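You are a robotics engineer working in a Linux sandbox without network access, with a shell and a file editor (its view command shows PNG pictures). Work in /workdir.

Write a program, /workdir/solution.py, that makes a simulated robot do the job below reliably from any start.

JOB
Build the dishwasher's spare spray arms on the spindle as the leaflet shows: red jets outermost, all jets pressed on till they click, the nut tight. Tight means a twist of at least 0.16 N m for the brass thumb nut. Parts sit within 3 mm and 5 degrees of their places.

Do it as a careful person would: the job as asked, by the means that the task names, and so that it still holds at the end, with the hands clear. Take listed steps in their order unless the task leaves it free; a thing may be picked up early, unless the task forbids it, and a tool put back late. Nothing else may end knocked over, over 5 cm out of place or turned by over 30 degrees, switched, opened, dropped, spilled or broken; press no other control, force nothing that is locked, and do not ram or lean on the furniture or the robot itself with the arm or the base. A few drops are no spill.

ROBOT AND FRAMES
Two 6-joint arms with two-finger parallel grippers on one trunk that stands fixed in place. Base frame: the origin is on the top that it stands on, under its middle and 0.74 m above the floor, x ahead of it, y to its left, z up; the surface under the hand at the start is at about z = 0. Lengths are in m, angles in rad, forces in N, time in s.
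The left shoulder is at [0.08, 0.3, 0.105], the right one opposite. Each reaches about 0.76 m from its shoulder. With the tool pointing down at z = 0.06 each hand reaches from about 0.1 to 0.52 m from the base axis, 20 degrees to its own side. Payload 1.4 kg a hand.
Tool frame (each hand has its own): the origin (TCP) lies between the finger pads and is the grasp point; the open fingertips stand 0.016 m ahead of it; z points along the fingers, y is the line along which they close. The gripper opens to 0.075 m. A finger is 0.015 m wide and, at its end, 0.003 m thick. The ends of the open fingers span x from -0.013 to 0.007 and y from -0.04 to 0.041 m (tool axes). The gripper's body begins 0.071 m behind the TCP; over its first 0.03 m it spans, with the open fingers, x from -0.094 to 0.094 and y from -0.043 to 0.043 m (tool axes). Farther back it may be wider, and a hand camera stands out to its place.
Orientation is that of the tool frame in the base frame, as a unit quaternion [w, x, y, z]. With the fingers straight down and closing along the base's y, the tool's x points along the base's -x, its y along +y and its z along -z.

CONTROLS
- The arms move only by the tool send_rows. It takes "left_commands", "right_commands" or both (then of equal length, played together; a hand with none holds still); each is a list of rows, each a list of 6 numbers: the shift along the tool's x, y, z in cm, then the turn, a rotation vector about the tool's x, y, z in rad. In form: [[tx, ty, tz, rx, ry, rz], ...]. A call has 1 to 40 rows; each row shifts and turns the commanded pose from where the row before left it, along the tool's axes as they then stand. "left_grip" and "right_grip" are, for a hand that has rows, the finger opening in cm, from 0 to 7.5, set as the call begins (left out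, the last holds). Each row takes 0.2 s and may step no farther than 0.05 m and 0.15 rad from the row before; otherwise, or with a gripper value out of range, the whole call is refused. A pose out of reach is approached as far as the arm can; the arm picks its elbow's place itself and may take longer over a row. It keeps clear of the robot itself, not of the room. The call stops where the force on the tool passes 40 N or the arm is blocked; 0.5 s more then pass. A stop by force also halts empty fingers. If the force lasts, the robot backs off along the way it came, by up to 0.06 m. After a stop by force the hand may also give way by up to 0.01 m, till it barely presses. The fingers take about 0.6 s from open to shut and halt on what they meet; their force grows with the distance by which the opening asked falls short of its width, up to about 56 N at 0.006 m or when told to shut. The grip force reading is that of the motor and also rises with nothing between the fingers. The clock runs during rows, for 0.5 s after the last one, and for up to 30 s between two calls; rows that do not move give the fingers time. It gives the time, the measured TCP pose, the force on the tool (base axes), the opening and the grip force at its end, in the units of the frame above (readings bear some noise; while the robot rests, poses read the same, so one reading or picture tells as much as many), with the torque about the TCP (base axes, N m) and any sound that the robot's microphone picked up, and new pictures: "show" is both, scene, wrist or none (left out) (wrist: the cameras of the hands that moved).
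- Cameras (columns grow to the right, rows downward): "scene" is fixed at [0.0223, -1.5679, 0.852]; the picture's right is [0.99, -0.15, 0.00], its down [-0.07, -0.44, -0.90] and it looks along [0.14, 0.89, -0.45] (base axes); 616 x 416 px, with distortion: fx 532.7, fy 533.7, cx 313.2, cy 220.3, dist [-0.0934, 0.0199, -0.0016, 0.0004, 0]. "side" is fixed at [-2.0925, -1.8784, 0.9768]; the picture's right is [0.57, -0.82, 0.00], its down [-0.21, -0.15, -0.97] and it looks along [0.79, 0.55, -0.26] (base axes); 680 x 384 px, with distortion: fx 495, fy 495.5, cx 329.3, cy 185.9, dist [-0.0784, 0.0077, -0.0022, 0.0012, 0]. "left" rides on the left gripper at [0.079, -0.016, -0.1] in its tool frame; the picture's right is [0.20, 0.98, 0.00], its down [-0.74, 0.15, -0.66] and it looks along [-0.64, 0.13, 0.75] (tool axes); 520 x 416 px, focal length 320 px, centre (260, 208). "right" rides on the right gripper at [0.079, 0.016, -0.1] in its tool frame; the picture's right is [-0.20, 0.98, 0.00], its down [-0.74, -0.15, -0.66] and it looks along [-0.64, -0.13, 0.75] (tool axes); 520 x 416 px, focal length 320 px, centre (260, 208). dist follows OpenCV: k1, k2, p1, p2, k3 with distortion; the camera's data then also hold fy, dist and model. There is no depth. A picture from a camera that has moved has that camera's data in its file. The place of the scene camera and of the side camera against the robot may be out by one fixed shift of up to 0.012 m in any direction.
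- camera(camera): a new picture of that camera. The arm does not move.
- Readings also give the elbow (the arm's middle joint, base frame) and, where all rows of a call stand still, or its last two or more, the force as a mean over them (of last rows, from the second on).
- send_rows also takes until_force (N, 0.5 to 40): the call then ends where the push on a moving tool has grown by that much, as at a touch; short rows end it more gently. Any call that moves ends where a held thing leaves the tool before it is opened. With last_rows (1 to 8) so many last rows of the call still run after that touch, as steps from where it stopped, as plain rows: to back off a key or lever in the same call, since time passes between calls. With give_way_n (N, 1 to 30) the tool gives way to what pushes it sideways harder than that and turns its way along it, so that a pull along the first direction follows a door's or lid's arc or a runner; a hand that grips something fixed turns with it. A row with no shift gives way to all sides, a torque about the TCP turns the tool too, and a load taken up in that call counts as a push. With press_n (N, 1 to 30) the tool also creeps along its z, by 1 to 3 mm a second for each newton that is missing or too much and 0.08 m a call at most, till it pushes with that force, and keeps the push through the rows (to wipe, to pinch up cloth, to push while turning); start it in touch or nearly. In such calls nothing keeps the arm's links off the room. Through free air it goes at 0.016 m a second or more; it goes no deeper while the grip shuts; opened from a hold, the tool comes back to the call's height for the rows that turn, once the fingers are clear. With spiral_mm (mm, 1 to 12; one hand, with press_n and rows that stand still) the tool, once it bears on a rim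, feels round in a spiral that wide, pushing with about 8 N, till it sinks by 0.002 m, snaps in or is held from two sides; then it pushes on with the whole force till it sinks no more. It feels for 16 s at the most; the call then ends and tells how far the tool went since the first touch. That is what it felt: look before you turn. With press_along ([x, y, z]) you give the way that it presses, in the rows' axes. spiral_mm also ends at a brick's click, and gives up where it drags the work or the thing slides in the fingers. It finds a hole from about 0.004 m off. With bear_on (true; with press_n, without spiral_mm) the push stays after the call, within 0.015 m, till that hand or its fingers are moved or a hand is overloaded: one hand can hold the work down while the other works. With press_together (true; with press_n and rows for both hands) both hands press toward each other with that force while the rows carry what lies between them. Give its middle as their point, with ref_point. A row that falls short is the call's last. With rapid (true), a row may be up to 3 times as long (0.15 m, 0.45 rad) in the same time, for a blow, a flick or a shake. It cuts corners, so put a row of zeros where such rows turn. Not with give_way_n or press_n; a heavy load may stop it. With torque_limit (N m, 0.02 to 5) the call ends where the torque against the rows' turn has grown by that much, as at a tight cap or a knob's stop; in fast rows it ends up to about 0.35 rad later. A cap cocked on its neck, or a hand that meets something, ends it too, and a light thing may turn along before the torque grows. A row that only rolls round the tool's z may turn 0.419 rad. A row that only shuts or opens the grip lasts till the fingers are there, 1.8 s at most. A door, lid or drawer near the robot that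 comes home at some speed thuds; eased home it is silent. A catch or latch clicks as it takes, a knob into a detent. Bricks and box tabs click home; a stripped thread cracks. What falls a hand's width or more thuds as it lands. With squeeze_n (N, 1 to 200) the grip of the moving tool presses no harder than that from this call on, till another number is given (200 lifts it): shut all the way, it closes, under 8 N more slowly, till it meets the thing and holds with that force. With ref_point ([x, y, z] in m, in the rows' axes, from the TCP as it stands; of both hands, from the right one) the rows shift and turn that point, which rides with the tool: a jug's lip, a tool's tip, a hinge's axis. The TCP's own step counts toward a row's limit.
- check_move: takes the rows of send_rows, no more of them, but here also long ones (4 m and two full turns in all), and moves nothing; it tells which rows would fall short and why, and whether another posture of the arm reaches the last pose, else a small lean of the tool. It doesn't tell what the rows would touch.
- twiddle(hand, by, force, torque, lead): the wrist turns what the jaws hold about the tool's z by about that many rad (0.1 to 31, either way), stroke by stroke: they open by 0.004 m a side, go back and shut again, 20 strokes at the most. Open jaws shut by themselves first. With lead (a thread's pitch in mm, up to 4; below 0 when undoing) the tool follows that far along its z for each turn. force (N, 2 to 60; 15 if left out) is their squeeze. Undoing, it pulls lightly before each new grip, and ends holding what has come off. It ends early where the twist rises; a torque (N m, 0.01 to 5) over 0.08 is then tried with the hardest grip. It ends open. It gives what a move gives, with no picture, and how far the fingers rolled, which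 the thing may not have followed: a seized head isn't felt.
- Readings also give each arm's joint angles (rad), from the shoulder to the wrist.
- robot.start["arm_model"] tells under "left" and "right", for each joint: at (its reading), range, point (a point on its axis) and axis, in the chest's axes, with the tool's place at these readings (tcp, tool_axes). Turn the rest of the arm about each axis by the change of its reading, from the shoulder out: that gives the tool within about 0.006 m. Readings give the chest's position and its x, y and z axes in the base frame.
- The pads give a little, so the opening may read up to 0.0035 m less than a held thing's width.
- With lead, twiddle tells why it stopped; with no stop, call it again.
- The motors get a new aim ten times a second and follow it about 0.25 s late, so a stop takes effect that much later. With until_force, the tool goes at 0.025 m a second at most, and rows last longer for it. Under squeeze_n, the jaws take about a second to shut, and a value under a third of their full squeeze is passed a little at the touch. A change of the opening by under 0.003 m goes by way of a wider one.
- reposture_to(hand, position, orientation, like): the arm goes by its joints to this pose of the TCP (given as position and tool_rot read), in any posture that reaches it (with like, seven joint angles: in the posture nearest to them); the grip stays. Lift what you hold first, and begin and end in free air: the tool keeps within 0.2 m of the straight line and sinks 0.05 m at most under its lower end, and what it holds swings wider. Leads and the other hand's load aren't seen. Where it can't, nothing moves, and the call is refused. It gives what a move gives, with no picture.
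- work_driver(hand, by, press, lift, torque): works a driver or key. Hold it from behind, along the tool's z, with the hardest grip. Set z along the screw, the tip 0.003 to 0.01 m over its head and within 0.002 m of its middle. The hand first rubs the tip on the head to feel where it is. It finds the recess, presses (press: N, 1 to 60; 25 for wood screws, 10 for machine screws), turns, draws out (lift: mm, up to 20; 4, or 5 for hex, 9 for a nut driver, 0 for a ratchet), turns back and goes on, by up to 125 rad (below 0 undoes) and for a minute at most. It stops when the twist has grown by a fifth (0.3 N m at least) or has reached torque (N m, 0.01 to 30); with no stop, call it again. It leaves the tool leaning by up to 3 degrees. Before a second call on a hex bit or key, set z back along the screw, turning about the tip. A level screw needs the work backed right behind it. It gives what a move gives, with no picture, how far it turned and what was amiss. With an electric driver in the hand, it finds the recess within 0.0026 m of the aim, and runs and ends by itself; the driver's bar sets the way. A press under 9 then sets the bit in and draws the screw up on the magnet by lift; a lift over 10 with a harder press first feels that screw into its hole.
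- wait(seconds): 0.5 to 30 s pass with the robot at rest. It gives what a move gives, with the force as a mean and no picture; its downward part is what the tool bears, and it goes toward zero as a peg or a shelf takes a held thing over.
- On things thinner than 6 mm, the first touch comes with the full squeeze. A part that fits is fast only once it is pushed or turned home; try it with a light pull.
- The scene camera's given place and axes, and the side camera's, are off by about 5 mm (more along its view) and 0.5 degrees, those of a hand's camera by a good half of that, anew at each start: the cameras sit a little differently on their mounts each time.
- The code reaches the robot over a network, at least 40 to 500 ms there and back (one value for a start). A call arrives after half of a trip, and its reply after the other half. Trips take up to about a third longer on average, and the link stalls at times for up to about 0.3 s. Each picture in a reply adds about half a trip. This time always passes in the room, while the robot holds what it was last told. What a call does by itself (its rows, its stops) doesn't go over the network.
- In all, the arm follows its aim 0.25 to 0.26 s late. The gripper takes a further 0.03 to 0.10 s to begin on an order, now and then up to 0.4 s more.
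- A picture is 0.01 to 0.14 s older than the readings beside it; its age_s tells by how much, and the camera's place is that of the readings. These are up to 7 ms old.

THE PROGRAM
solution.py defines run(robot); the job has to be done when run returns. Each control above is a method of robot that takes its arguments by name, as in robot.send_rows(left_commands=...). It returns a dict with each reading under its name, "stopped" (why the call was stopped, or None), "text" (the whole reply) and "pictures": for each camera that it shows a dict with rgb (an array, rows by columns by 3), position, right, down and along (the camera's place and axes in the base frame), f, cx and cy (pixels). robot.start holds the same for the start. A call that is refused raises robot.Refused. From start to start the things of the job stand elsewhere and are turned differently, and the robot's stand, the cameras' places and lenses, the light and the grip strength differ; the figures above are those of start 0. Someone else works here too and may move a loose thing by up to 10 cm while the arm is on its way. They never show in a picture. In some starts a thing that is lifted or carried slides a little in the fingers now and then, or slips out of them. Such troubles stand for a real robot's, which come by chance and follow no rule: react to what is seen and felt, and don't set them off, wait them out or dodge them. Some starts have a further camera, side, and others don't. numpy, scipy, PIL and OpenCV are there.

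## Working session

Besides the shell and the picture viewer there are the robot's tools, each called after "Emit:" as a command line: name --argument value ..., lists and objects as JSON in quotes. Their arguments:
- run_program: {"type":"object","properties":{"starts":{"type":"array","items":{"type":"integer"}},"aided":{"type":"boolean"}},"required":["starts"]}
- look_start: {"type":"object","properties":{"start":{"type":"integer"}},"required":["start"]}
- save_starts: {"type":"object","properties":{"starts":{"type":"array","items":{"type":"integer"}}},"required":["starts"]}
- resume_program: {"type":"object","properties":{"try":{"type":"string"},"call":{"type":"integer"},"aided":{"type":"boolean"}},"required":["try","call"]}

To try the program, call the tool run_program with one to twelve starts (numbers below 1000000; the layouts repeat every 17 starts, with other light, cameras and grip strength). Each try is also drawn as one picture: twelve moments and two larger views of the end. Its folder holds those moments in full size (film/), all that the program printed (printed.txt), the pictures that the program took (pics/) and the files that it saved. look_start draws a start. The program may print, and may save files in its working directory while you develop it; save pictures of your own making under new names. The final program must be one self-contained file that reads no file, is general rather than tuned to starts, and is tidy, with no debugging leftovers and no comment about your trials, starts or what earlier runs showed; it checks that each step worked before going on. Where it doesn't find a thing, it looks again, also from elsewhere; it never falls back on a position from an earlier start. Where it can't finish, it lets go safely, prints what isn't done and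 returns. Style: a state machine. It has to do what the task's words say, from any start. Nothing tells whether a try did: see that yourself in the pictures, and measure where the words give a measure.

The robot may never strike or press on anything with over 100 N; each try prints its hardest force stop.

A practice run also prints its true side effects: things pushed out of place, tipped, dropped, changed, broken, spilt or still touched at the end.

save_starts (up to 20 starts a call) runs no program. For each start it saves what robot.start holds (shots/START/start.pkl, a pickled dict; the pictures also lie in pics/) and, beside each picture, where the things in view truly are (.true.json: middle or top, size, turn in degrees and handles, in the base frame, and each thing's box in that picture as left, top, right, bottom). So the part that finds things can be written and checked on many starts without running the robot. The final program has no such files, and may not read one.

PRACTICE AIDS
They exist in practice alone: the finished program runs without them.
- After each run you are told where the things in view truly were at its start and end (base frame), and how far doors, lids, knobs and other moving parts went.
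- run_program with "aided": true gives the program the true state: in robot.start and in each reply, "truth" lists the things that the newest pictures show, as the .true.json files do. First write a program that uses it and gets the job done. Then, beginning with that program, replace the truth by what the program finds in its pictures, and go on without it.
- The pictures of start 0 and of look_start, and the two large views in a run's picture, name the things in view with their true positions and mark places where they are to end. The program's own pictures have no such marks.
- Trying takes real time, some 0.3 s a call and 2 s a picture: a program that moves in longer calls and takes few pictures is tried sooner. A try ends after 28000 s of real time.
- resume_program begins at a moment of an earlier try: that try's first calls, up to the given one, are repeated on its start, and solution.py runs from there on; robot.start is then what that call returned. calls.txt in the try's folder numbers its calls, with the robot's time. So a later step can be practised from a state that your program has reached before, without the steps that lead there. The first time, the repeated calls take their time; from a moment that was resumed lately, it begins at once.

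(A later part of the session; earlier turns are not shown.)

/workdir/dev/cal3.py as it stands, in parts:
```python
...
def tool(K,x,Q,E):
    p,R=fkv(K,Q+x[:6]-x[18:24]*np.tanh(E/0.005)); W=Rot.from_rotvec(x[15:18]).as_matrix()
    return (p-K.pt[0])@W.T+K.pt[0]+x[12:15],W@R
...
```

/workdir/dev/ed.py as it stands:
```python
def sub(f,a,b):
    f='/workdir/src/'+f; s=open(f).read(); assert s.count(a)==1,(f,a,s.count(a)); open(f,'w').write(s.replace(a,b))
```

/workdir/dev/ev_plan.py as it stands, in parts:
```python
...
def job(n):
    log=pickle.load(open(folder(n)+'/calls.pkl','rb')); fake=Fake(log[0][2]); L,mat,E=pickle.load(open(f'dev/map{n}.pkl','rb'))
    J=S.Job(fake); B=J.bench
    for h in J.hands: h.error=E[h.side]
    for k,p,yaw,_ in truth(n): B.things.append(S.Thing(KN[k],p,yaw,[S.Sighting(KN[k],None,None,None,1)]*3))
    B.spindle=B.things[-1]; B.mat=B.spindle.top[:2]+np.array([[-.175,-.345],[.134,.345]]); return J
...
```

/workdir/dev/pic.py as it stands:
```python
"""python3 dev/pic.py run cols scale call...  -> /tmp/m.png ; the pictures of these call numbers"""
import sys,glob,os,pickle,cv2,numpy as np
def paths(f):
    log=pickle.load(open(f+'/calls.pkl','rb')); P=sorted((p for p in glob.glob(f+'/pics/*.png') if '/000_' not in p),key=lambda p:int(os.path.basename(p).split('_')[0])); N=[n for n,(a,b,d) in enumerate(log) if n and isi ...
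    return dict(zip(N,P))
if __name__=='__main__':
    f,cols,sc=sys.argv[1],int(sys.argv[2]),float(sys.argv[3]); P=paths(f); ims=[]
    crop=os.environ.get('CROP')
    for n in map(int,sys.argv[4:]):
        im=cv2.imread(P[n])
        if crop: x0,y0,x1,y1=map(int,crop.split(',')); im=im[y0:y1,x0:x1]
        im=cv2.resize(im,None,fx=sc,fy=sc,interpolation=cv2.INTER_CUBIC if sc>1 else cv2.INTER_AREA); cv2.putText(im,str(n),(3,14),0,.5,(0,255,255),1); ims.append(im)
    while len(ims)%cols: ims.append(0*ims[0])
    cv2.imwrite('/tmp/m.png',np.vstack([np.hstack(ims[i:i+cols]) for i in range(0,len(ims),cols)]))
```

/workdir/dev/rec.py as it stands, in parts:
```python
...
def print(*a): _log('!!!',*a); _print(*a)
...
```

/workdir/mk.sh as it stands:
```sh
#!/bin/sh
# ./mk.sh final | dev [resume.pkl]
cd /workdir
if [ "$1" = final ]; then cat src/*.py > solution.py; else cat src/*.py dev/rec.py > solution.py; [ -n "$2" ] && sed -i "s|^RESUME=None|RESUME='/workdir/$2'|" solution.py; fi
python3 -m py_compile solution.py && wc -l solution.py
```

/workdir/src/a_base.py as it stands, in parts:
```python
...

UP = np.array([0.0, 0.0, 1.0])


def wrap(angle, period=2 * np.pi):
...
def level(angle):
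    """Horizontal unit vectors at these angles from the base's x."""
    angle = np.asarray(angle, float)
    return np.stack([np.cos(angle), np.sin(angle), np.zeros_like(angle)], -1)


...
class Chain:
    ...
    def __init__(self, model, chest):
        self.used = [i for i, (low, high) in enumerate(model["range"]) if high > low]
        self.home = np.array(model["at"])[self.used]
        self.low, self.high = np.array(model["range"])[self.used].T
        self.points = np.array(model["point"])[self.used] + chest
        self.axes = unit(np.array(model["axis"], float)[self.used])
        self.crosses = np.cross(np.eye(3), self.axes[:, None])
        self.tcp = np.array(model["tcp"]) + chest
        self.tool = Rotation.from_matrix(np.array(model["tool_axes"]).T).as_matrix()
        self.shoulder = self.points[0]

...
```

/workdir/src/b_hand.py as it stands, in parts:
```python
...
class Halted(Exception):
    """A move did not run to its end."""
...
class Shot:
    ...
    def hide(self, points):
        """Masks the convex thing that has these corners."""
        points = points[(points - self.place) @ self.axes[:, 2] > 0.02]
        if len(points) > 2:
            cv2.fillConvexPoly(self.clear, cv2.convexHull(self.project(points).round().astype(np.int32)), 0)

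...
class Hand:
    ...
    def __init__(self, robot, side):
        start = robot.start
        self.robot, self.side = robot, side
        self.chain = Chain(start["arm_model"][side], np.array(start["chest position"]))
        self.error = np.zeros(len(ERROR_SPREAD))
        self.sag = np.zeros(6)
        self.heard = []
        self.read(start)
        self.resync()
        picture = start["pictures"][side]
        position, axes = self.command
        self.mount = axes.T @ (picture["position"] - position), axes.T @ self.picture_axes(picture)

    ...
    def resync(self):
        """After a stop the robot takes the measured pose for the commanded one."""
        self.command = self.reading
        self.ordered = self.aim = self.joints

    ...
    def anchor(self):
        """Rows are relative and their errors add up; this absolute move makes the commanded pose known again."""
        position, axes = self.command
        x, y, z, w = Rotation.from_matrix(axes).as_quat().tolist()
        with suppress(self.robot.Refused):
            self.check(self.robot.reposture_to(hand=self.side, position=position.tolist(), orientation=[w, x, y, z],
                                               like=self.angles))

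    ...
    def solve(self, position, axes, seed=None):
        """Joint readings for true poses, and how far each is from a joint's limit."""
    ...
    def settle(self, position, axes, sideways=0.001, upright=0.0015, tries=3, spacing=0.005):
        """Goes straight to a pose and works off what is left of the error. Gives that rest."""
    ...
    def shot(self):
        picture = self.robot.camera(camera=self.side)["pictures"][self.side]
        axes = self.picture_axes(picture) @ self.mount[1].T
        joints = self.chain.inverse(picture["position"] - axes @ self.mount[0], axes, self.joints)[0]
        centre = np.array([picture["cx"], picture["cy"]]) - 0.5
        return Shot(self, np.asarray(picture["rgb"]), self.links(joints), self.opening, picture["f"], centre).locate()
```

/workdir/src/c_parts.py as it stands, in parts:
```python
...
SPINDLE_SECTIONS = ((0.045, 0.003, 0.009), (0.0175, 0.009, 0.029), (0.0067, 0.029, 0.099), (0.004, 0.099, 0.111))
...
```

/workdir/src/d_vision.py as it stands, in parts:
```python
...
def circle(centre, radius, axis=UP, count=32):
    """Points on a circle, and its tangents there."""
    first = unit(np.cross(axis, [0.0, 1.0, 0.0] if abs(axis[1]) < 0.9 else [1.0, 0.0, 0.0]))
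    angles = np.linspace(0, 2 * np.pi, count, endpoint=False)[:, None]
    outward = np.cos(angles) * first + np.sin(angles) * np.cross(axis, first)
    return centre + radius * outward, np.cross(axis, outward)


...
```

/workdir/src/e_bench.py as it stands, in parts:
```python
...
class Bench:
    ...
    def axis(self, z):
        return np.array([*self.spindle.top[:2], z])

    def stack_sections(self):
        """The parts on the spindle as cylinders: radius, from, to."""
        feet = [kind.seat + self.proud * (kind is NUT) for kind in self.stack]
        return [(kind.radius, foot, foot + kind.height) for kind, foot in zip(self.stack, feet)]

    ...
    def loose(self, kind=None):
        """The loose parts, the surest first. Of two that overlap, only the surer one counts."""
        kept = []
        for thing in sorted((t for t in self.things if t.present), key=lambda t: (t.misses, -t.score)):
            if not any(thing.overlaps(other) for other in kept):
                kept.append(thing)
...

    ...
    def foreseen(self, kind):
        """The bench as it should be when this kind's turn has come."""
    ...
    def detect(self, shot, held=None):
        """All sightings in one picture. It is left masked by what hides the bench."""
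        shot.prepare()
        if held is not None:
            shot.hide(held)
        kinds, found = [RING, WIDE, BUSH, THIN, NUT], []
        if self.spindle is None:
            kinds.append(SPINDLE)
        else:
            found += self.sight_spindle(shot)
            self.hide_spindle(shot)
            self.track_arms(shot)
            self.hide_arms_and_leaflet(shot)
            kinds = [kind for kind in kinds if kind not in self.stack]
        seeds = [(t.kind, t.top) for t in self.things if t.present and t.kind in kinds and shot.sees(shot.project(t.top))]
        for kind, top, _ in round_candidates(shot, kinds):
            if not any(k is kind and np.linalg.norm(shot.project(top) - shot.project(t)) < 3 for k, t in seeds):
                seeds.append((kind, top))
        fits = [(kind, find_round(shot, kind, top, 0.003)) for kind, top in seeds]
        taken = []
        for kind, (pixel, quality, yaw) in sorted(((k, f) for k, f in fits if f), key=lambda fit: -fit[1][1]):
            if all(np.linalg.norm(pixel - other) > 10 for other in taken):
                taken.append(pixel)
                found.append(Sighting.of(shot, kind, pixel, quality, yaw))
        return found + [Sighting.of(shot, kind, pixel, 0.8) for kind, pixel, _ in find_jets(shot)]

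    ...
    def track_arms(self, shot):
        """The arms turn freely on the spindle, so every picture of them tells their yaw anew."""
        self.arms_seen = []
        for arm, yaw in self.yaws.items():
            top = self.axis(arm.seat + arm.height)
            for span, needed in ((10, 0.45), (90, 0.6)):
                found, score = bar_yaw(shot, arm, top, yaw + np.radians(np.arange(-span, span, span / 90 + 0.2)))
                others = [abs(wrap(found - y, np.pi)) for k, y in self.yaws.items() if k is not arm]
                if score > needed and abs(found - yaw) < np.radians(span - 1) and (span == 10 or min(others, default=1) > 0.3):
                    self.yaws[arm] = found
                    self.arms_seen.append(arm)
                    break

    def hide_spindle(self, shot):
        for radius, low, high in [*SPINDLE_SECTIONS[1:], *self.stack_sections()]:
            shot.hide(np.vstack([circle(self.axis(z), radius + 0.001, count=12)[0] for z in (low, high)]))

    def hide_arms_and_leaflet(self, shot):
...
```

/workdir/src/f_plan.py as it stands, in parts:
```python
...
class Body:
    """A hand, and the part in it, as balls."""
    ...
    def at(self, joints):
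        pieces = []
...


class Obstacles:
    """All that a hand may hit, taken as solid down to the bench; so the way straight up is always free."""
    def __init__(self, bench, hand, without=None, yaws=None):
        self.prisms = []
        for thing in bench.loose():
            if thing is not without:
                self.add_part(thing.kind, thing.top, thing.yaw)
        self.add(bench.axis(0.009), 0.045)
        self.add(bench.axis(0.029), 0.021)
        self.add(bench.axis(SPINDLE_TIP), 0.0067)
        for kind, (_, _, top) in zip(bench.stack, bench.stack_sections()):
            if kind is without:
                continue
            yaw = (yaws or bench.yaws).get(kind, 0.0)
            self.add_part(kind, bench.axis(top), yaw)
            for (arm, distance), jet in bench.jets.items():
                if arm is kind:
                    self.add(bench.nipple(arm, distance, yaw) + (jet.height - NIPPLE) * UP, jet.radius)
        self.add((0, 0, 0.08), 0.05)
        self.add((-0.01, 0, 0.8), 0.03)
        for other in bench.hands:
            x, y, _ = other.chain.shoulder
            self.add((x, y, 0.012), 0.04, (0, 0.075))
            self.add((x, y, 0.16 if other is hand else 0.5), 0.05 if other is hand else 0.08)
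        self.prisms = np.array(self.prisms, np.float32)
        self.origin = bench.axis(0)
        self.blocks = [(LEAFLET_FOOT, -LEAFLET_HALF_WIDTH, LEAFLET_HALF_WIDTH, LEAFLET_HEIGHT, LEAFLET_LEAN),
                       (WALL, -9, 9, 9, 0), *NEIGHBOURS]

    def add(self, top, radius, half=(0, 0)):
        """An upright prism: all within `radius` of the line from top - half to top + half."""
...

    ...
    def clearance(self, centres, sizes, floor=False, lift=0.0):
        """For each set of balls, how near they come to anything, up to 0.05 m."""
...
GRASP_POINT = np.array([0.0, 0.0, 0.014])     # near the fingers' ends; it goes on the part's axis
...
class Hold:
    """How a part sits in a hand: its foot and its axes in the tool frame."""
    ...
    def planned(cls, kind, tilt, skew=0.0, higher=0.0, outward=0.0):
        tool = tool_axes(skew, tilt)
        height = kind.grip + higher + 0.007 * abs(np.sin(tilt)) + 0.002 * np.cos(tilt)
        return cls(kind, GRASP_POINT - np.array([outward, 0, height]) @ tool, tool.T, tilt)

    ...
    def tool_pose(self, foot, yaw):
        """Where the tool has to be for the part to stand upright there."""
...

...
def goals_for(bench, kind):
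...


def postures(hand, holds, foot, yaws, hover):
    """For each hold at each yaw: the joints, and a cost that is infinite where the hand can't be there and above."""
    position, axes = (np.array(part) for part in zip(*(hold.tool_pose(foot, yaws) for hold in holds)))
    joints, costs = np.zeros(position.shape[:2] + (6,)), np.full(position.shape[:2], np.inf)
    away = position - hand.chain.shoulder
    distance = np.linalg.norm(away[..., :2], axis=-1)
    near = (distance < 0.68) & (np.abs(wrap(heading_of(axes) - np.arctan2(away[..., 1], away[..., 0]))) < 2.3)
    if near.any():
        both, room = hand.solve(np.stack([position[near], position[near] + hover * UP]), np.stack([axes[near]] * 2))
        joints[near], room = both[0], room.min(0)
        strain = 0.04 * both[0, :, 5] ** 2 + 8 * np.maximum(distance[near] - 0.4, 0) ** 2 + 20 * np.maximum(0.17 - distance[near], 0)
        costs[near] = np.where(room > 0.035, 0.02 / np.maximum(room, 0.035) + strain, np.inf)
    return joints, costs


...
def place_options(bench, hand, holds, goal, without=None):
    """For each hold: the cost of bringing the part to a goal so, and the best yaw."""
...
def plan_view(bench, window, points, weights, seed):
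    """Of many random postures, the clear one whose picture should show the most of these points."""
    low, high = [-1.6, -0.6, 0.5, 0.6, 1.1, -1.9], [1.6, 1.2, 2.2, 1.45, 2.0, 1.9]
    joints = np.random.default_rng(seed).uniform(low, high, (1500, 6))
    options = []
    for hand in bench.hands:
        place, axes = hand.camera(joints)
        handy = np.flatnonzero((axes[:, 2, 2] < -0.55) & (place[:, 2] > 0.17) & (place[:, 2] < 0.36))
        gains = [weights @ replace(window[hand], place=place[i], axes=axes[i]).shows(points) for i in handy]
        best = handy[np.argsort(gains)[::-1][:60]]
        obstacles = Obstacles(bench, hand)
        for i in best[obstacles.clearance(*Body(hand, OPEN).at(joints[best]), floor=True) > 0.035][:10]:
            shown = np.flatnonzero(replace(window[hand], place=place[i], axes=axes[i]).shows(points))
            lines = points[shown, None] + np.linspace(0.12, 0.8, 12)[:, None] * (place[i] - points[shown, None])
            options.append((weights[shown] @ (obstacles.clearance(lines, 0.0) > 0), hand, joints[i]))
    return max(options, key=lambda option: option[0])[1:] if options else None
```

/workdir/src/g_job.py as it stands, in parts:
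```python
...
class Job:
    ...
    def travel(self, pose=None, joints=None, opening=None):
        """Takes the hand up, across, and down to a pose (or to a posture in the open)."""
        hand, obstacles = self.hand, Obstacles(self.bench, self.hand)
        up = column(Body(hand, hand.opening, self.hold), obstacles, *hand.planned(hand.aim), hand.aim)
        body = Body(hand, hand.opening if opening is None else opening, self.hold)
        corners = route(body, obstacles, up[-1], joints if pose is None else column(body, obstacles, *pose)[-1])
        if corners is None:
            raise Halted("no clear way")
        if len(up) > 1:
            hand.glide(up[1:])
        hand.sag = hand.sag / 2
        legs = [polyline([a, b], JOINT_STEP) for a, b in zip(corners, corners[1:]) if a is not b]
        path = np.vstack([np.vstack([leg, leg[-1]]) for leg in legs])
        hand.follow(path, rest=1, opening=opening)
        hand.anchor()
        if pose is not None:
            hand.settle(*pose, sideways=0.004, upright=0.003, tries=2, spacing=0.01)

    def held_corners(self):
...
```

```bash
cd /workdir && rm -rf bak/src_028 && cp -r src bak/src_028 && cat > /tmp/e.py <<'E'
import sys; sys.path.insert(0,'dev')
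from ed import sub
sub('f_plan.py','''        return cls(kind, GRASP_POINT - np.array([outward, 0, height]) @ tool, tool.T, tilt)''',
'''        beyond = 0.005 * tilt * level(skew)      # slanted fingers reach past the axis, or they squeeze the part out
        return cls(kind, GRASP_POINT - (beyond + [outward, 0, height]) @ tool, tool.T, tilt)''')
sub('f_plan.py','''            self.add((x, y, 0.16 if other is hand else 0.5), 0.05 if other is hand else 0.08)''',
'''            self.add((x, y, 0.175 if other is hand else 0.5), 0.07 if other is hand else 0.08)''')
sub('f_plan.py','''        costs[near] = np.where(''','''        strain += sum(3 * np.exp(-((both[..., 1:] - bad[1:]) ** 2).sum(-1) / 0.3 ** 2).max(0) for bad in hand.troublesome)
        costs[near] = np.where(''')
sub('a_base.py','''        self.points = np.array(model["point"])''','''        self.low[2] = LEAST_ELBOW_BEND
        self.points = np.array(model["point"])''')
sub('a_base.py','''UP = np.array([0.0, 0.0, 1.0])
''','''UP = np.array([0.0, 0.0, 1.0])
LEAST_ELBOW_BEND = 0.5       # with a straighter elbow the arm strays from its rows
''')
sub('f_plan.py','[-1.6, -0.6, 0.5, 0.6, 1.1, -1.9]','[-1.6, -0.6, 0.65, 0.6, 1.1, -1.9]')
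sub('b_hand.py','''        self.heard = []
''','''        self.heard = []
        self.troublesome = []        # postures that the arm could not be brought to
''')
sub('b_hand.py','''            self.resync()
            raise Halted(reply["stopped"] or "a pose was out of reach")
''','''            self.halt(reply["stopped"] or "a pose was out of reach")

    def halt(self, reason):
        self.troublesome.append(self.aim)
        self.resync()
        raise Halted(reason)
''')
sub('e_bench.py','''            self.hide_spindle(shot)
            self.track_arms(shot)
''','''            self.track_arms(shot)
            self.hide_spindle(shot, 0.0)
''')
sub('e_bench.py','''        for arm, yaw in self.yaws.items():
            top = self.axis(arm.seat + arm.height)
''','''        for arm, yaw in reversed(self.yaws.items()):
            top = self.axis(arm.seat + arm.height)
            self.hide_spindle(shot, arm.seat + 0.001)
''')
sub('e_bench.py','''    def hide_spindle(self, shot):
        for radius, low, high in [*SPINDLE_SECTIONS[1:], *self.stack_sections()]:
            shot.hide(np.vstack([circle(self.axis(z), radius + 0.001, count=12)[0] for z in (low, high)]))
''','''    def hide_spindle(self, shot, above):
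        """Masks the spindle and the hubs on it, from this height up."""
        for radius, low, high in [*SPINDLE_SECTIONS[1:], *self.stack_sections()]:
            if high > above:
                shot.hide(np.vstack([circle(self.axis(z), radius + 0.001, count=12)[0] for z in (max(low, above), high)]))
''')
E
python3 /tmp/e.py && ./mk.sh dev && cat dev/data.py | head -30; sed -n 365,400p runs/028_start41/log.txt | cut -c1-220
```

```text
2153 solution.py
import sys,glob,pickle,os,importlib.util
os.environ.setdefault('OMP_NUM_THREADS','1')
sys.path.insert(0,'dev')
import numpy as np,cv2
from mont import mont
np.set_printoptions(precision=2,suppress=True,linewidth=220)
def module():
    src=''.join(open(f).read() for f in sorted(glob.glob('src/*.py'))); name=f'/tmp/sol_{os.getpid()}.py'; open(name,'w').write(src)
    spec=importlib.util.spec_from_file_location('sol',name); m=importlib.util.module_from_spec(spec); sys.modules['sol']=m; spec.loader.exec_module(m); return m
S=module()
KIND={'slide ring':'ring','wide wash arm':'wide','spacer bush':'bush','thin rinse arm':'thin','brass thumb nut':'nut','wash jet':'blue','drive jet':'red','rinse jet':'yellow'}
class Fake:
    class Refused(Exception): pass
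    def __init__(s,st): s.start=st
def folder(n): return (glob.glob(f'runs/023_start{n}')+glob.glob(f'runs/024_start{n}'))[0]
def truth(n):
    log=pickle.load(open(folder(n%17)+'/calls.pkl','rb')); T={}
    for _,_,d in log:
        for t in d.get('truth',[]):
            k=[k for k in T if k[0]==t['name'] and np.hypot(k[1]-t['centre'][0],k[2]-t['centre'][1])<.012]
            if k: del T[k[0]]
            T[(t['name'],*t['centre'][:2])]=t
    T=list(T.values()); tag=[t for t in T if t['name']=='push pin']; y=tag[0]['centre'][1]-.385; X={'rack tag':.474,'top rail':.369,'spray face':.269,'shot glass rack':.369}; x=[t['centre'][0]-X[t['name']] for t in T if t['name'] in X][0]
    out=[(KIND[t['name']],np.array(t['centre'][:2]+[t['foot_top_z'][1]]),np.radians(t['yaw']),t['tilt']) for t in T if t['name'] in KIND]
    return out+[('spindle',np.array([.3887+x,-.0602+y,.009]),0,0)]
def load(n):
    f=folder(n); log=pickle.load(open(f+'/calls.pkl','rb')); sh=pickle.load(open(f+'/shots.pkl','rb')); fake=Fake(log[0][2])
    H={s:S.Hand(fake,s) for s in('right','left')}; P=sorted(p for p in glob.glob(f+'/pics/*.png') if '/000_' not in p); assert len(P)==len(sh)
    shots=[]
    for p,(side,q,w,k,_) in zip(P,sh):
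   plan yellow rinse jet left cost 1.5 tilt 0.30 open 28 at [450.5 -44.3  18. ] yaw 345 -> [500.8  55.2  92. ] 
#523 t=1447 cpu=100 FETCH
      settle #529 z 65 miss [-0.3 -0.3  1.2] sag [-2. -7. -5.  0.  5.  5.]
      look #530 spindle [] arms [] new []
    true-believed [-0.5  1.3  0.5] tilt 0 yaw -75.0
#530 t=1470 cpu=101 GRASP
      settle #532 z 37 miss [ 1.1 -0.8  3.5] sag [ -4. -10.  -4.   3.   0.   3.]
      settle #535 z 25 miss [-0.9  1.8 -2.2] sag [-3. -5. -4. -3. -5. -1.]
      held #537 shift None foot [ 0.5 -0.  20.4] w 12.6 true-believed [-0.8  1.5  1.7] tilt 0 yaw -75.0
#537 t=1493 cpu=101 CARRY
      settle #542 z 136 miss [ 23.1 -13.6   5.1] sag [ -1.  23. -25.  25. -12. -13.]
      look #543 spindle [] arms [] new []
      held #543 shift [-0.5 -0.2 -0.8] foot [ 0.  -0.2 19.6] w 12.6 true-believed [-6.6  4.1 -2.9] tilt 7 yaw -75.0
      goal shift [0. 0. 0.] true-goal [  0.2 -15.2   0. ]
#543 t=1507 cpu=101 PRESS
      settle #546 z 122 miss [ 24.  -15.2   6.5] sag [ -0. -19.   1.  25. -14. -17.]
!!! the yellow rinse jet didn't click
#569 t=1579 cpu=101 CARRY
      #572 HEARD None STOP stopped in row 7 (left hand): the force on the tool passed its limit at 40 N (the readings are from after the stop); the commanded pose is now the measured one
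!!! stopped: stopped in row 7 (left hand): the force on the tool passed its limit at 40 N (the readings are from after the stop); the commanded pose is now the measured one
#572 t=1585 cpu=102 RECOVER
#572 t=1585 cpu=102 CARRY
      #576 HEARD None STOP stopped in row 5 (left hand): the force on the tool passed its limit at 40 N (the readings are from after the stop); the commanded pose is now the measured one
!!! stopped: stopped in row 5 (left hand): the force on the tool passed its limit at 40 N (the readings are from after the stop); the commanded pose is now the measured one
#576 t=1594 cpu=102 RECOVER
#576 t=1594 cpu=102 CARRY
      settle #580 z 135 miss [ 25.4 -16.1  13. ] sag [-2.  3.  6. 25.  1.  3.]
      look #581 spindle [] arms [] new []
      held #581 shift [-0.  -0.2  0. ] foot [ 0.  -0.3 19.6] w 12.6 true-believed [-7.9  7.  -5.1] tilt 9 yaw -76.0
      goal shift [0. 0. 0.] true-goal [  0.2 -15.2   0. ]
#581 t=1605 cpu=103 PRESS
      settle #584 z 122 miss [-0.2 -0.7  1.9] sag [-2. -1. 12. -6.  1.  4.]
!!! the yellow rinse jet didn't click
#607 t=1677 cpu=103 FIND_SPOT
#607 t=1677 cpu=103 CARRY
      settle #611 z 62 miss [-0.1  1.4 -4. ] sag [ -4. -14.  -3.  -2.  -4. -10.]
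```

```bash
cd /workdir && cat > /tmp/e.py <<'E'
import sys; sys.path.insert(0,'dev')
from ed import sub
sub('g_job.py','''        if pose is not None:
            hand.settle(*pose, sideways=0.004, upright=0.003, tries=2, spacing=0.01)
''','''        if pose is not None and np.linalg.norm(hand.settle(*pose, 0.004, 0.003, tries=2, spacing=0.01)) > 0.012:
            hand.abandon_move()
            hand.anchor()
            raise Halted("the arm strays from its way")
''')
sub('b_hand.py','''            self.halt(reply["stopped"] or "a pose was out of reach")

    def halt(self, reason):
        self.troublesome.append(self.aim)
        self.resync()
        raise Halted(reason)
''','''            self.abandon_move()
            raise Halted(reply["stopped"] or "a pose was out of reach")

    def abandon_move(self):
        self.troublesome.append(self.aim)
        self.resync()
''')
E
python3 /tmp/e.py && ./mk.sh dev && (python3 dev/ev_plan.py 0 1 2 3 4 5 6 7 8 > /tmp/p1.txt 2>&1 & python3 dev/ev_plan.py 16 15 14 13 12 11 10 9 > /tmp/p2.txt 2>&1; wait; cat /tmp/p1.txt /tmp/p2.txt)
```

```text
2155 solution.py
0 39s riL45:0.9 ASIDE-yeR30:1.0 ASIDE-nuR30:0.9 wiR15:0.5 blL15:0.6 blL30:0.6 blR0:0.7 blR30:0.8 reR15:0.7 ASIDE-reL0:0.9 reL15:0.5 buR30:0.7 thR15:1.5 yeR30:0.7 yeR15:0.8 yeR15:0.7 yeR30:0.8 nuR30:0.6 | fix [True, True]
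1 44s riR15:0.9 ASIDE-blR15:0.8 ASIDE-yeR15:0.8 ASIDE-yeR15:1.0 wiR15:0.4 blR0:0.7 blR15:0.7 blR60:1.2 ASIDE-blL45:1.2 blR15:0.6 reR15:0.6 reR45:0.9 buR45:0.9 thR15:0.6 yeR15:0.7 yeR15:0.7 yeR30:0.7 yeR30:0.7 nuR15:0.5 | fix [True, True]
2 48s riL30:0.8 ASIDE-blL15:0.8 ASIDE-blL45:1.8 ASIDE-yeL45:1.5 ASIDE-yeR15:0.9 wiL45:1.0 blL15:0.6 blL30:0.7 blR30:0.7 blL15:1.2 reL15:0.8 reL60:1.2 buR45:0.9 thL30:0.5 yeR30:0.8 yeL30:0.8 yeL45:0.8 yeR72:2.1 nuR60:1.0 | fix [True, True]
3 45s riL45:1.1 ASIDE-blR15:0.8 ASIDE-yeR0:8.7(13,21) ASIDE-yeR45:1.4 wiR30:0.4 blR15:0.6 blR15:0.6 blL15:0.6 blR0:0.9(20,6) reL30:0.6 reR45:1.0 buR15:0.8 thR30:0.5 yeR15:0.7 ASIDE-yeR15:0.9 yeR15:0.8 yeR30:0.8 yeR30:0.9 nuR60:1.3 | fix [True, True]
4 47s riL45:1.0 ASIDE-blR30:1.9 ASIDE-yeL30:1.2 ASIDE-yeL15:1.0 ASIDE-yeR15:1.0 wiL30:0.4 blR15:0.6 blL15:0.6 blR30:0.7 blL0:1.4 reR15:0.6 reL0:0.6 buL30:0.7 thR45:0.7 yeR30:0.7 yeL15:0.8 yeL45:0.9 yeL45:1.0 nuR45:1.2 | fix [True, True]
5 43s ASIDE-riL0:1.0 riR30:0.8 ASIDE-blR30:2.0 ASIDE-yeL60:2.9 ASIDE-yeR60:2.0 wiL60:1.7 blR30:0.6 blR15:0.7 blL30:0.7 blL45:1.0 reR15:0.7 reL15:0.9 buR30:0.9 thR30:0.5 yeR30:0.7 yeL30:0.8 yeR45:0.8 yeR45:0.9 nuR30:0.6 | fix [True, True]
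6 26s riR45:0.9 wiR30:0.4 blR0:0.6 blR30:0.7 blR0:1.2 blR60:1.5 reR30:0.7 reR15:0.7 buR45:1.2 thR15:0.4 yeR15:0.7 yeR30:0.7 yeR30:0.8 yeR15:1.2 nuR45:0.9 | fix [True, True]
7 49s riR60:1.2 ASIDE-reL15:0.7 ASIDE-yeR15:0.9 ASIDE-yeL30:2.3 ASIDE-yeR30:1.5 wiL30:0.4 blL15:0.6 blL30:0.6 blL0:0.8 ASIDE-blL15:1.1 blR30:0.6 reR15:0.6 reL0:1.3 buL30:1.1 thL30:0.7(19,13) yeL30:0.8 yeL30:0.9 yeR45:0.9 yeL45:0.9 nuR45:0.7 | fix [True, True]
8 41s riR45:1.0 ASIDE-reR15:0.8 ASIDE-buR15:0.9 wiR30:0.4 blR15:0.7 blR15:0.7 blR0:0.7 blR30:0.8 reR15:0.6 reL45:0.8 buR30:0.7 thR30:0.5 yeR15:0.7 ASIDE-yeR15:0.9 yeR15:0.7 yeR45:0.8 yeR30:0.8 nuR60:1.8 | fix [True, True]
16 22s riL30:1.0 ASIDE-yeR15:1.0 STUCK no hand can get at the wide wash arm | fix []
15 47s riL30:0.8 ASIDE-yeR15:0.8 ASIDE-yeL15:1.1 wiL30:1.1(32,10) blL15:0.7 blL15:0.7 blL0:0.8 blL30:0.8 reL0:0.7 reL45:0.8 buL30:0.7 thR45:0.7 yeL30:0.7 yeL15:0.7 yeL30:0.7 STUCK no hand can get at the yellow rinse jet | fix [True, True]
14 39s riR30:1.2 ASIDE-thR30:3.2 ASIDE-yeR72:3.2 wiR30:0.6 blL30:0.6 blR45:0.8 blR30:0.8 blL72:2.1 reL30:0.6 reR15:0.7 buR30:0.7 thR30:0.5 yeR30:0.7 yeL30:0.8 yeR45:0.9 yeR45:1.0 nuR45:0.7 | fix [True, True]
13 46s ASIDE-riL60:1.9 riL30:0.8 ASIDE-reR0:1.0 ASIDE-yeL30:1.2 ASIDE-nuR0:1.0 wiL30:0.5 blL30:0.6 blL30:0.7 blL15:0.7 blL0:0.9 reR15:0.5 reL15:0.7 buL45:1.2 thR15:0.5 yeR30:0.8 yeR15:0.8 ASIDE-yeR0:1.0 yeL30:0.7 yeR45:0.9 nuR30:0.6 | fix [True, True]
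12 27s riL45:1.0 ASIDE-blL15:0.8 ASIDE-blL15:0.8 STUCK no hand can get at the wide wash arm | fix []
11 36s riR30:0.8 ASIDE-blR15:0.9 ASIDE-yeR15:0.9 wiR30:0.5 blR15:0.7 blR15:0.9 blR45:1.0 ASIDE-blL45:1.4 blR15:0.7 reR30:0.7 reR30:0.8 buR72:2.1 thR30:0.5 yeR30:0.7 yeR30:0.7 yeR0:1.0 yeR45:1.1 nuR30:0.7 | fix [True, True]
10 49s riR30:0.9 ASIDE-blR15:0.8 ASIDE-reR15:0.9 ASIDE-yeR60:2.0 wiR30:0.4 blR15:0.6 blR30:0.7 blR15:0.9 blL60:1.6 reR15:0.6 reL30:0.7 buR30:1.0 STUCK no hand can get at the thin rinse arm | fix [True]
9 36s riL45:0.9 ASIDE-reR30:0.9 ASIDE-nuL15:0.9 wiR45:0.5 blR30:0.7 blL45:0.9 blR45:1.0 ASIDE-blL30:1.4 blL30:0.6 reL30:0.6 reR30:0.8 buR30:0.9 thR45:0.6 yeR30:0.8 yeR45:1.2 yeR60:1.4 yeR0:2.3(16,13) nuR30:0.6 | fix [True, True]
```

```bash
cd /workdir && cat > /tmp/a.py <<'E'
import sys; sys.path.insert(0,'dev')
from ev_plan import *
for n,kind in ((16,S.WIDE),(12,S.WIDE),(10,S.THIN),(14,S.THIN)):
    J=job(n); B=J.bench; t=B.loose(kind)[0]; print(n,t.top,np.degrees(t.yaw),'spindle',B.spindle.top)
    for h in B.hands:
        O=S.Obstacles(B,h,t)
        for tilt in (-0.45,-0.3,-0.15,0,0.15,0.3,0.45,0.6,0.8):
            holds=[S.Hold.planned(kind,tilt,sk) for sk in (-.4,-.2,0,.2,.4)]
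            q,c=S.postures(h,holds,t.foot,t.yaw+np.array([0,np.pi]),S.HOVER)
            if np.isinf(c).all(): continue
            cs,sz=S.Body(h,2*kind.radius+.014).at(q)
            d=(np.linalg.norm((cs-h.chain.shoulder)[...,:2],axis=-1)-sz).min(-1); cl=O.clearance(cs,sz)
            pl=S.place_options(B.foreseen(kind),h,holds,S.goals_for(B,kind)[0],t)
            print('  ',h.side,tilt,' '.join('%3.0f/%3.0f:%.1f'%(d[i,k]*1e3,cl[i,k]*1e3,c[i,k]) for i in range(5) for k in range(2) if c[i,k]<np.inf),'| place',np.round([p[0] for p in pl],1))
E
python3 /tmp/a.py
```

```text
16 [0.16 0.24 0.03] 97.0 spindle [0.39 0.04 0.01]
   right 0.45 403/-16:0.3 398/-27:0.3 400/-38:0.3 409/-45:0.6 | place [0.2 0.3 0.3 0.6 3.9]
   right 0.6 394/-18:0.2 389/-27:0.2 392/-33:0.2 402/-34:0.2 418/-28:0.2 | place [0.2 0.2 0.3 0.3 3.8]
   right 0.8 362/-19:0.2 362/-21:0.2 370/-20:0.2 385/-15:0.2 406/ -7:0.2 | place [0.2 0.2 0.2 0.3 0.4]
   left -0.45  64/ -6:1.2  73/  3:1.1  61/ -9:1.2  68/ -2:1.1  48/-22:1.3  65/ -5:1.1  63/ -7:1.1  63/ -7:1.1 | place [0.3 0.4 3.9 4.2 4.5]
   left -0.3  65/ -5:1.2  74/  4:1.1  61/ -9:1.2  65/ -5:1.1  48/-22:1.3  56/-14:1.1  49/-21:1.1  44/-26:1.1 | place [0.3 0.4 3.9 4.4 4.6]
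   left -0.15  68/ -2:1.2  70/ -0:1.1  61/ -9:1.2  67/ -3:1.1  47/-23:1.3  53/-17:1.1  40/-30:1.1  30/-40:1.1 | place [0.4 0.5 3.9 4.4 4.9]
   left 0  69/ -1:1.2  66/ -4:1.2  61/ -9:1.3  70/ -0:1.1  46/-24:1.3  56/-14:1.1  38/-32:1.1  21/-49:1.1 | place [0.5 0.7 4.  4.5 5. ]
   left 0.15  69/ -1:1.3  64/ -6:1.2  60/-10:1.5  65/ -5:1.2  61/ -9:1.2  40/-30:1.1  19/-51:1.1 | place [0.4 0.3 0.3 0.3 0.3]
   left 0.3  63/ -7:1.2  61/ -9:1.2  58/ -7:1.2  46/-24:1.2  23/-47:1.2 | place [0.3 0.3 0.2 0.2 0.2]
   left 0.45  63/ -7:1.3  58/-12:1.3  50/-12:1.2  37/-17:1.2  24/-40:1.2 | place [0.3 0.3 0.2 0.2 0.2]
   left 0.6  64/ -6:1.5  56/-14:1.4  50/-17:1.3  35/-22:1.3  16/-35:1.3 | place [0.3 0.2 0.2 0.2 0.2]
12 [0.17 0.17 0.03] -83.0 spindle [0.39 0.14 0.01]
   right 0.15 352/  6:0.2 348/ -7:0.2 350/-12:0.2 357/ -8:0.2 369/ -2:0.2 | place [inf inf inf inf inf]
   right 0.3 338/  9:0.1 334/  0:0.1 337/ -2:0.1 345/  3:0.1 360/ 11:0.1 | place [inf inf inf inf inf]
   right 0.45 326/ 15:0.1 322/  9:0.1 326/ 10:0.1 336/ 17:0.1 353/ 25:0.1 | place [inf inf inf inf inf]
   right 0.6 317/ 21:0.1 313/ 20:0.1 318/ 24:0.1 329/ 32:0.1 348/ 40:0.1 | place [0.4 0.5 4.  4.5 5. ]
   right 0.8 287/ 34:0.1 288/ 38:0.1 298/ 45:0.1 316/ 50:0.1 339/ 50:0.1 | place [0.3 0.3 0.4 0.4 3.9]
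   left -0.45 120/ 48:0.1  87/ 17:0.2 118/ 48:0.1 118/ 48:0.1 119/ 49:0.1 122/ 50:0.1 | place [0.5 0.3 0.3 0.7 4. ]
   left -0.3 109/ 39:0.1  87/ 17:0.2 103/ 33:0.1 100/ 30:0.1  99/ 29:0.1 101/ 31:0.1 | place [0.4 0.4 0.4 3.9 4.1]
   left -0.15 102/ 32:0.1  86/ 16:0.2  91/ 21:0.1  83/ 13:0.1  79/  9:0.1  80/ 10:0.1 | place [0.4 0.4 0.4 3.9 4.4]
   left 0  99/ 29:0.1  83/ 13:0.1  70/ -0:0.0  62/ -8:0.0  61/ -9:0.0 | place [0.5 0.5 0.5 0.7 4.1]
   left 0.15  98/ 28:0.1  78/  8:0.1  60/-10:0.0  47/-23:0.0  44/-26:0.0 | place [0.5 0.4 0.3 0.3 0.3]
   left 0.3  99/ 29:0.1  75/  5:0.1  53/-17:0.1  36/-34:0.1  30/-40:0.1 | place [0.5 0.4 0.3 0.3 0.2]
   left 0.45  99/ 32:0.1  75/  5:0.1  49/-21:0.1  27/-43:0.1  18/-52:0.1 | place [0.6 0.3 0.3 0.2 0.2]
   left 0.6  95/ 34:0.1  74/  6:0.1  48/-22:0.1  22/-48:0.1   9/-61:0.1 | place [3.8 0.3 0.3 0.2 0.2]
   left 0.8  95/ 27:0.2  73/  5:0.2  45/-22:0.2  16/-51:0.2 -11/-68:0.2 | place [3.8 0.3 0.3 0.2 0.2]
10 [ 0.25 -0.25  0.02] -170.0 spindle [ 0.39 -0.16  0.01]
   right -0.45 166/ 33:0.1 160/ 18:0.1 155/ 12:0.1 151/ -9:0.1 148/-26:0.1 | place [3.9 4.1 4.5 5.  5.5]
   right -0.3 149/ 44:0.1 141/ 33:0.1 134/ 22:0.1 130/  7:0.1 127/ -2:0.1 | place [4.  4.3 4.6 5.1 5.5]
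   right -0.15 135/ 50:0.1 123/ 41:0.1 114/ 36:0.1 109/ 29:0.1 108/ 24:0.1 | place [4.  4.5 4.7 5.1 5.6]
   right 0 122/ 50:0.1 107/ 37:0.0  96/ 26:0.0  90/ 20:0.0  90/ 20:0.0 | place [0.7 0.8 4.3 4.8 4.9]
   right 0.15 112/ 42:0.0  94/ 24:0.0  80/ 10:0.0  73/  3:0.0  75/  5:0.0 | place [0.4 0.4 0.3 0.3 0.3]
   right 0.3 104/ 34:0.0  83/ 13:0.0  66/ -4:0.0  58/-12:0.0  62/ -8:0.0 | place [0.3 0.3 0.3 0.3 0.3]
   right 0.45  99/ 29:0.1  75/  5:0.1  56/-14:0.0  47/-23:0.0  52/-18:0.0 | place [0.3 0.3 0.3 0.3 0.3]
   right 0.6  74/ 26:0.1  60/ -1:0.1  48/-22:0.1  38/-32:0.1  45/-25:0.1 | place [0.3 0.3 0.3 0.3 0.3]
   right 0.8  54/  1:0.1  27/-13:0.1  11/-28:0.1  13/-39:0.1  32/-30:0.1 | place [0.3 0.3 0.3 0.3 0.3]
14 [ 0.37 -0.12  0.02] -176.0 spindle [ 0.39 -0.06  0.01]
   right -0.3 318/ -1:0.3 | place [0.5 4.  4.5 4.8 5.1]
   right -0.15 307/ -2:0.1 294/ -2:0.1 282/ -2:0.1 272/ -1:0.2 265/ -6:0.2 | place [0.6 4.1 4.6 5.2 5.3]
   right 0 299/ -2:0.1 282/ -2:0.1 267/ -2:0.1 255/ -2:0.1 246/ -6:0.1 | place [inf inf inf inf inf]
   right 0.15 291/ -2:0.1 271/ -2:0.1 253/ -1:0.0 239/ -0:0.0 230/ -4:0.0 | place [4.2 0.7 0.6 0.5 0.5]
   right 0.3 286/ -1:0.1 263/ -1:0.0 242/ -1:0.0 226/ -0:0.0 215/ -2:0.0 | place [0.4 0.4 0.3 0.3 0.3]
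   right 0.45 272/ -1:0.1 256/ -1:0.0 234/ -1:0.0 215/  1:0.0 204/ -3:0.0 | place [0.4 0.3 0.3 0.3 0.3]
   right 0.6 255/ -1:0.1 237/ -1:0.0 223/ -1:0.0 208/  1:0.0 195/  0:0.0 | place [0.3 0.3 0.3 0.3 0.3]
   right 0.8 239/ -1:0.1 212/ -1:0.0 189/ -1:0.0 173/ -1:0.0 165/ -3:0.0 | place [0.3 0.3 0.3 0.3 0.3]
   left -0.45 417/ -1:0.7 445/  1:0.4 | place [inf 6.8 4.2 0.7 inf]
   left 0.45 411/ -1:0.2 433/ -1:0.2 | place [0.4 0.5 3.9 4.5 4.6]
   left 0.6 397/ -1:0.2 412/ -1:0.2 431/ -1:0.2 | place [0.3 0.4 0.4 0.6 4. ]
   left 0.8 366/ -1:0.1 390/ -1:0.2 417/ -1:0.2 446/ -1:0.3 | place [0.3 0.3 0.4 0.4 3.9]
```

```bash
cd /workdir && sed -n 36,60p runs/028_start32/log.txt | cut -c1-200; cat > /tmp/a.py <<'E'
import sys; sys.path.insert(0,'dev')
from ev_plan import *
R=[]
for n in range(17):
    J=job(n); B=J.bench
    for t in B.loose():
        d,h=min(((np.linalg.norm((t.top-h.chain.shoulder-h.error[12:15])[:2]),h) for h in B.hands),key=lambda p:p[0])
        if d>.54:
            o=[]
            for tilt in (.6,.72,.8,.9):
                hd=S.Hold.planned(t.kind,tilt); p,ax=hd.tool_pose(t.foot,S.YAWS); h.chain.low[2]=.25
                q,room=h.solve(p,ax); q2,r2=h.solve(p+.04*S.UP,ax); ok=(room>0); ok2=ok&(r2>0)
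                o.append((tilt,round(q[ok,2].max(),2) if ok.any() else None,round(q2[ok2,2].max(),2) if ok2.any() else None))
            print(n,t.kind.name,t.top,'%.3f'%d,h.side,h.error[12:15]*1e3,o)
E
python3 /tmp/a.py
```

```text
      look #119 spindle [] arms [] new []
      held #119 shift [-0.1  0.2 -0. ] foot [ 0.7  0.1 19.1] w 12.1 true-believed [-0.8 -0.  -0.7] tilt 1 yaw -47.0
#119 t=279 cpu=39 PUT_DOWN
      settle #120 z 22 miss [-0.3 -1.8  0.8] sag [-0.  1.  1. -9. -6. -4.]
      look #123 spindle [] arms [] new [('yellow rinse jet', array([189.5, -80.6,  18. ]))]
#123 t=290 cpu=40 CHOOSE
   plan yellow rinse jet right cost 5.3 tilt 0.80 open 22 at [ 626.1 -165.9   15. ] yaw 60 -> [264.8 -79.7   3. ] aside
#123 t=290 cpu=43 FETCH
      settle #128 z 61 miss [ 0.2 -0.3 -3.6] sag [ -0.  -7.  -6.   3. -13.  -5.]
      look #129 spindle [] arms [] new []
    true-believed [ 1.3 -0.4  0.5] tilt 0 yaw -77.0
#129 t=312 cpu=43 GRASP
      settle #130 z 33 miss [-0.  -0.8  2.2] sag [  1.  -4.  -6.   1. -12.  -6.]
      settle #133 z 21 miss [-0.2  1.2  2. ] sag [-1.  8.  2. -4. -5. -2.]
!!! the fingers didn't get the yellow rinse jet
      look #137 spindle [] arms [] new []
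#137 t=338 cpu=44 CHOOSE
#137 t=338 cpu=44 SEARCH
      look #140 spindle [] arms [] new [('yellow rinse jet', array([ 631.2, -147. ,   15. ]))]
#140 t=345 cpu=45 CHOOSE
   plan wide wash arm left cost 0.9 tilt 0.30 open 58 at [177.6 202.5  28.9] yaw 283 -> [339.2  90.4  38. ] 
#140 t=345 cpu=49 FETCH
      settle #145 z 68 miss [-1.   1.  -0.5] sag [-4. -3.  1. -5. -5. -5.]
      look #146 spindle [] arms [] new []
    true-believed [-0.3 -0.1  0.1] tilt 0 yaw -77.0
6 brass thumb nut [ 0.55 -0.56  0.01] 0.552 right [ 2.94 -3.81 -0.35] [(0.6, np.float64(1.24), np.float64(1.12)), (0.72, np.float64(1.46), np.float64(1.36)), (0.8, np.float64(1.58), np.float64(1.5)), (0.9, np.float64(1.72), np.float64(1.65))]
6 blue wash jet [0.54 0.05 0.01] 0.547 left [-7.08  0.71  0.88] [(0.6, np.float64(1.3), np.float64(1.19)), (0.72, np.float64(1.51), np.float64(1.42)), (0.8, np.float64(1.63), np.float64(1.55)), (0.9, np.float64(1.77), np.float64(1.69))]
15 yellow rinse jet [ 0.63 -0.17  0.01] 0.578 right [ 5.51 -1.91 -1.24] [(0.6, np.float64(1.04), np.float64(0.9)), (0.72, np.float64(1.3), np.float64(1.19)), (0.8, np.float64(1.44), np.float64(1.35)), (0.9, np.float64(1.59), np.float64(1.51))]
```

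```bash
cd /workdir && cat > /tmp/a.py <<'E'
import sys; sys.path.insert(0,'dev')
from ev_plan import *
J=job(15); B=J.bench; h=B.hands[0]
t=max(B.loose(S.YELLOW),key=lambda t:t.top[0]); print(t.top-B.spindle.top)
O=S.Obstacles(B,h,t); Y=np.radians(np.arange(0,100,7.5)); print(np.degrees(Y))
for op in (.028,.022):
  for tilt in (.45,.6,.72,.8,.88,.95):
    hd=S.Hold.planned(t.kind,tilt); q,c=S.postures(h,[hd],t.foot,Y,.04); b=S.Body(h,op); cs,sz=b.at(q[0])
    cl=np.array([O.clearance(cs[:,i:i+1],sz[i:i+1]) for i in range(len(sz))]); fl=(cs[...,2]-sz)[:,130:].min()
    print(op,tilt,' '.join('  -   ' if c[0,k]==np.inf else '%3.0f@%-3d'%(cl[:,k].min()*1e3,cl[:,k].argmin()) for k in range(len(Y))),'floor %.0f'%(fl*1e3))
print([(i,b.centres[i].round(3).tolist()) for i in range(0,len(b.centres),6)],len(b.centres))
E
python3 /tmp/a.py; python3 dev/pic.py runs/028_start32 2 1 129 137 140
```

```text
[ 0.29 -0.26  0.01]
[ 0.   7.5 15.  22.5 30.  37.5 45.  52.5 60.  67.5 75.  82.5 90.  97.5]
0.028 0.45   -      -      -      -      -      -      -      -      -      -      -      -      -      -    floor -156
0.028 0.6 -11@172  -3@139  -5@135  -9@133 -13@133 -16@133 -18@133   -      -      -      -      -      -      -    floor -166
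0.028 0.72  -7@172  -1@139  -1@133  -4@133  -7@133  -8@133  -9@133  -8@133  -7@133   -      -      -      -      -    floor -200
0.028 0.8  -1@139   0@139   1@133  -1@133  -2@133  -3@133  -2@133  -1@133   1@133   3@133   -      -      -      -    floor -196
0.028 0.88  -1@139   2@139   3@133   2@133   2@133   3@133   4@133   6@133   9@133  10@172   -      -      -      -    floor -217
0.028 0.95  -1@139   3@139   5@133   5@133   6@133   8@133  10@133  12@133  15@133  15@172  -3@172   -      -      -    floor -188
0.022 0.45   -      -      -      -      -      -      -      -      -      -      -      -      -      -    floor -156
0.022 0.6 -11@172  -3@139  -4@139  -7@133 -10@133 -13@133 -15@133   -      -      -      -      -      -      -    floor -166
0.022 0.72  -7@172  -1@139  -0@139  -2@133  -4@133  -6@133  -6@133  -6@133  -5@133   -      -      -      -      -    floor -200
0.022 0.8  -1@139   0@139   2@139   2@133   0@133  -0@133  -0@133   1@133   2@133   4@172   -      -      -      -    floor -196
0.022 0.88  -1@139   2@139   5@139   5@133   5@133   5@133   6@133   8@133  10@133  10@172   -      -      -      -    floor -217
0.022 0.95  -1@139   3@139   7@139   8@133   9@133  10@133  12@133  14@133  17@133  15@172  -3@172   -      -      -    floor -188
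[(0, [0.007, -0.011, -0.048]), (6, [0.007, -0.011, -0.009]), (12, [-0.004, -0.011, 0.016]), (18, [-0.029, -0.011, -0.011]), (24, [-0.056, -0.011, -0.035]), (30, [-0.094, -0.011, -0.048]), (36, [0.007, -0.026, -0.035]), (42, [0.006, -0.016, 0.004]), (48, [-0.012, -0.015, 0.007]), (54, [-0.037, -0.02, -0.02]), (60, [-0.069, -0.029, -0.039]), (66, [-0.1, -0.034, -0.056]), (72, [0.007, 0.011, -0.022]), (78, [0.005, 0.011, 0.016]), (84, [-0.021, 0.011, -0.002]), (90, [-0.046, 0.011, -0.028]), (96, [-0.081, 0.011, -0.044]), (102, [0.007, 0.032, -0.048]), (108, [0.007, 0.017, -0.009]), (114, [-0.004, 0.014, 0.016]), (120, [-0.029, 0.017, -0.011]), (126, [-0.056, 0.027, -0.035]), (132, [-0.094, 0.032, -0.048]), (138, [-0.082, 0.01, -0.084]), (144, [-0.052, -0.03, -0.084]), (150, [-0.036, 0.01, -0.084]), (156, [-0.006, -0.03, -0.084]), (162, [0.015, 0.004, -0.118]), (168, [0.089, 0.017, -0.111])] 172
```

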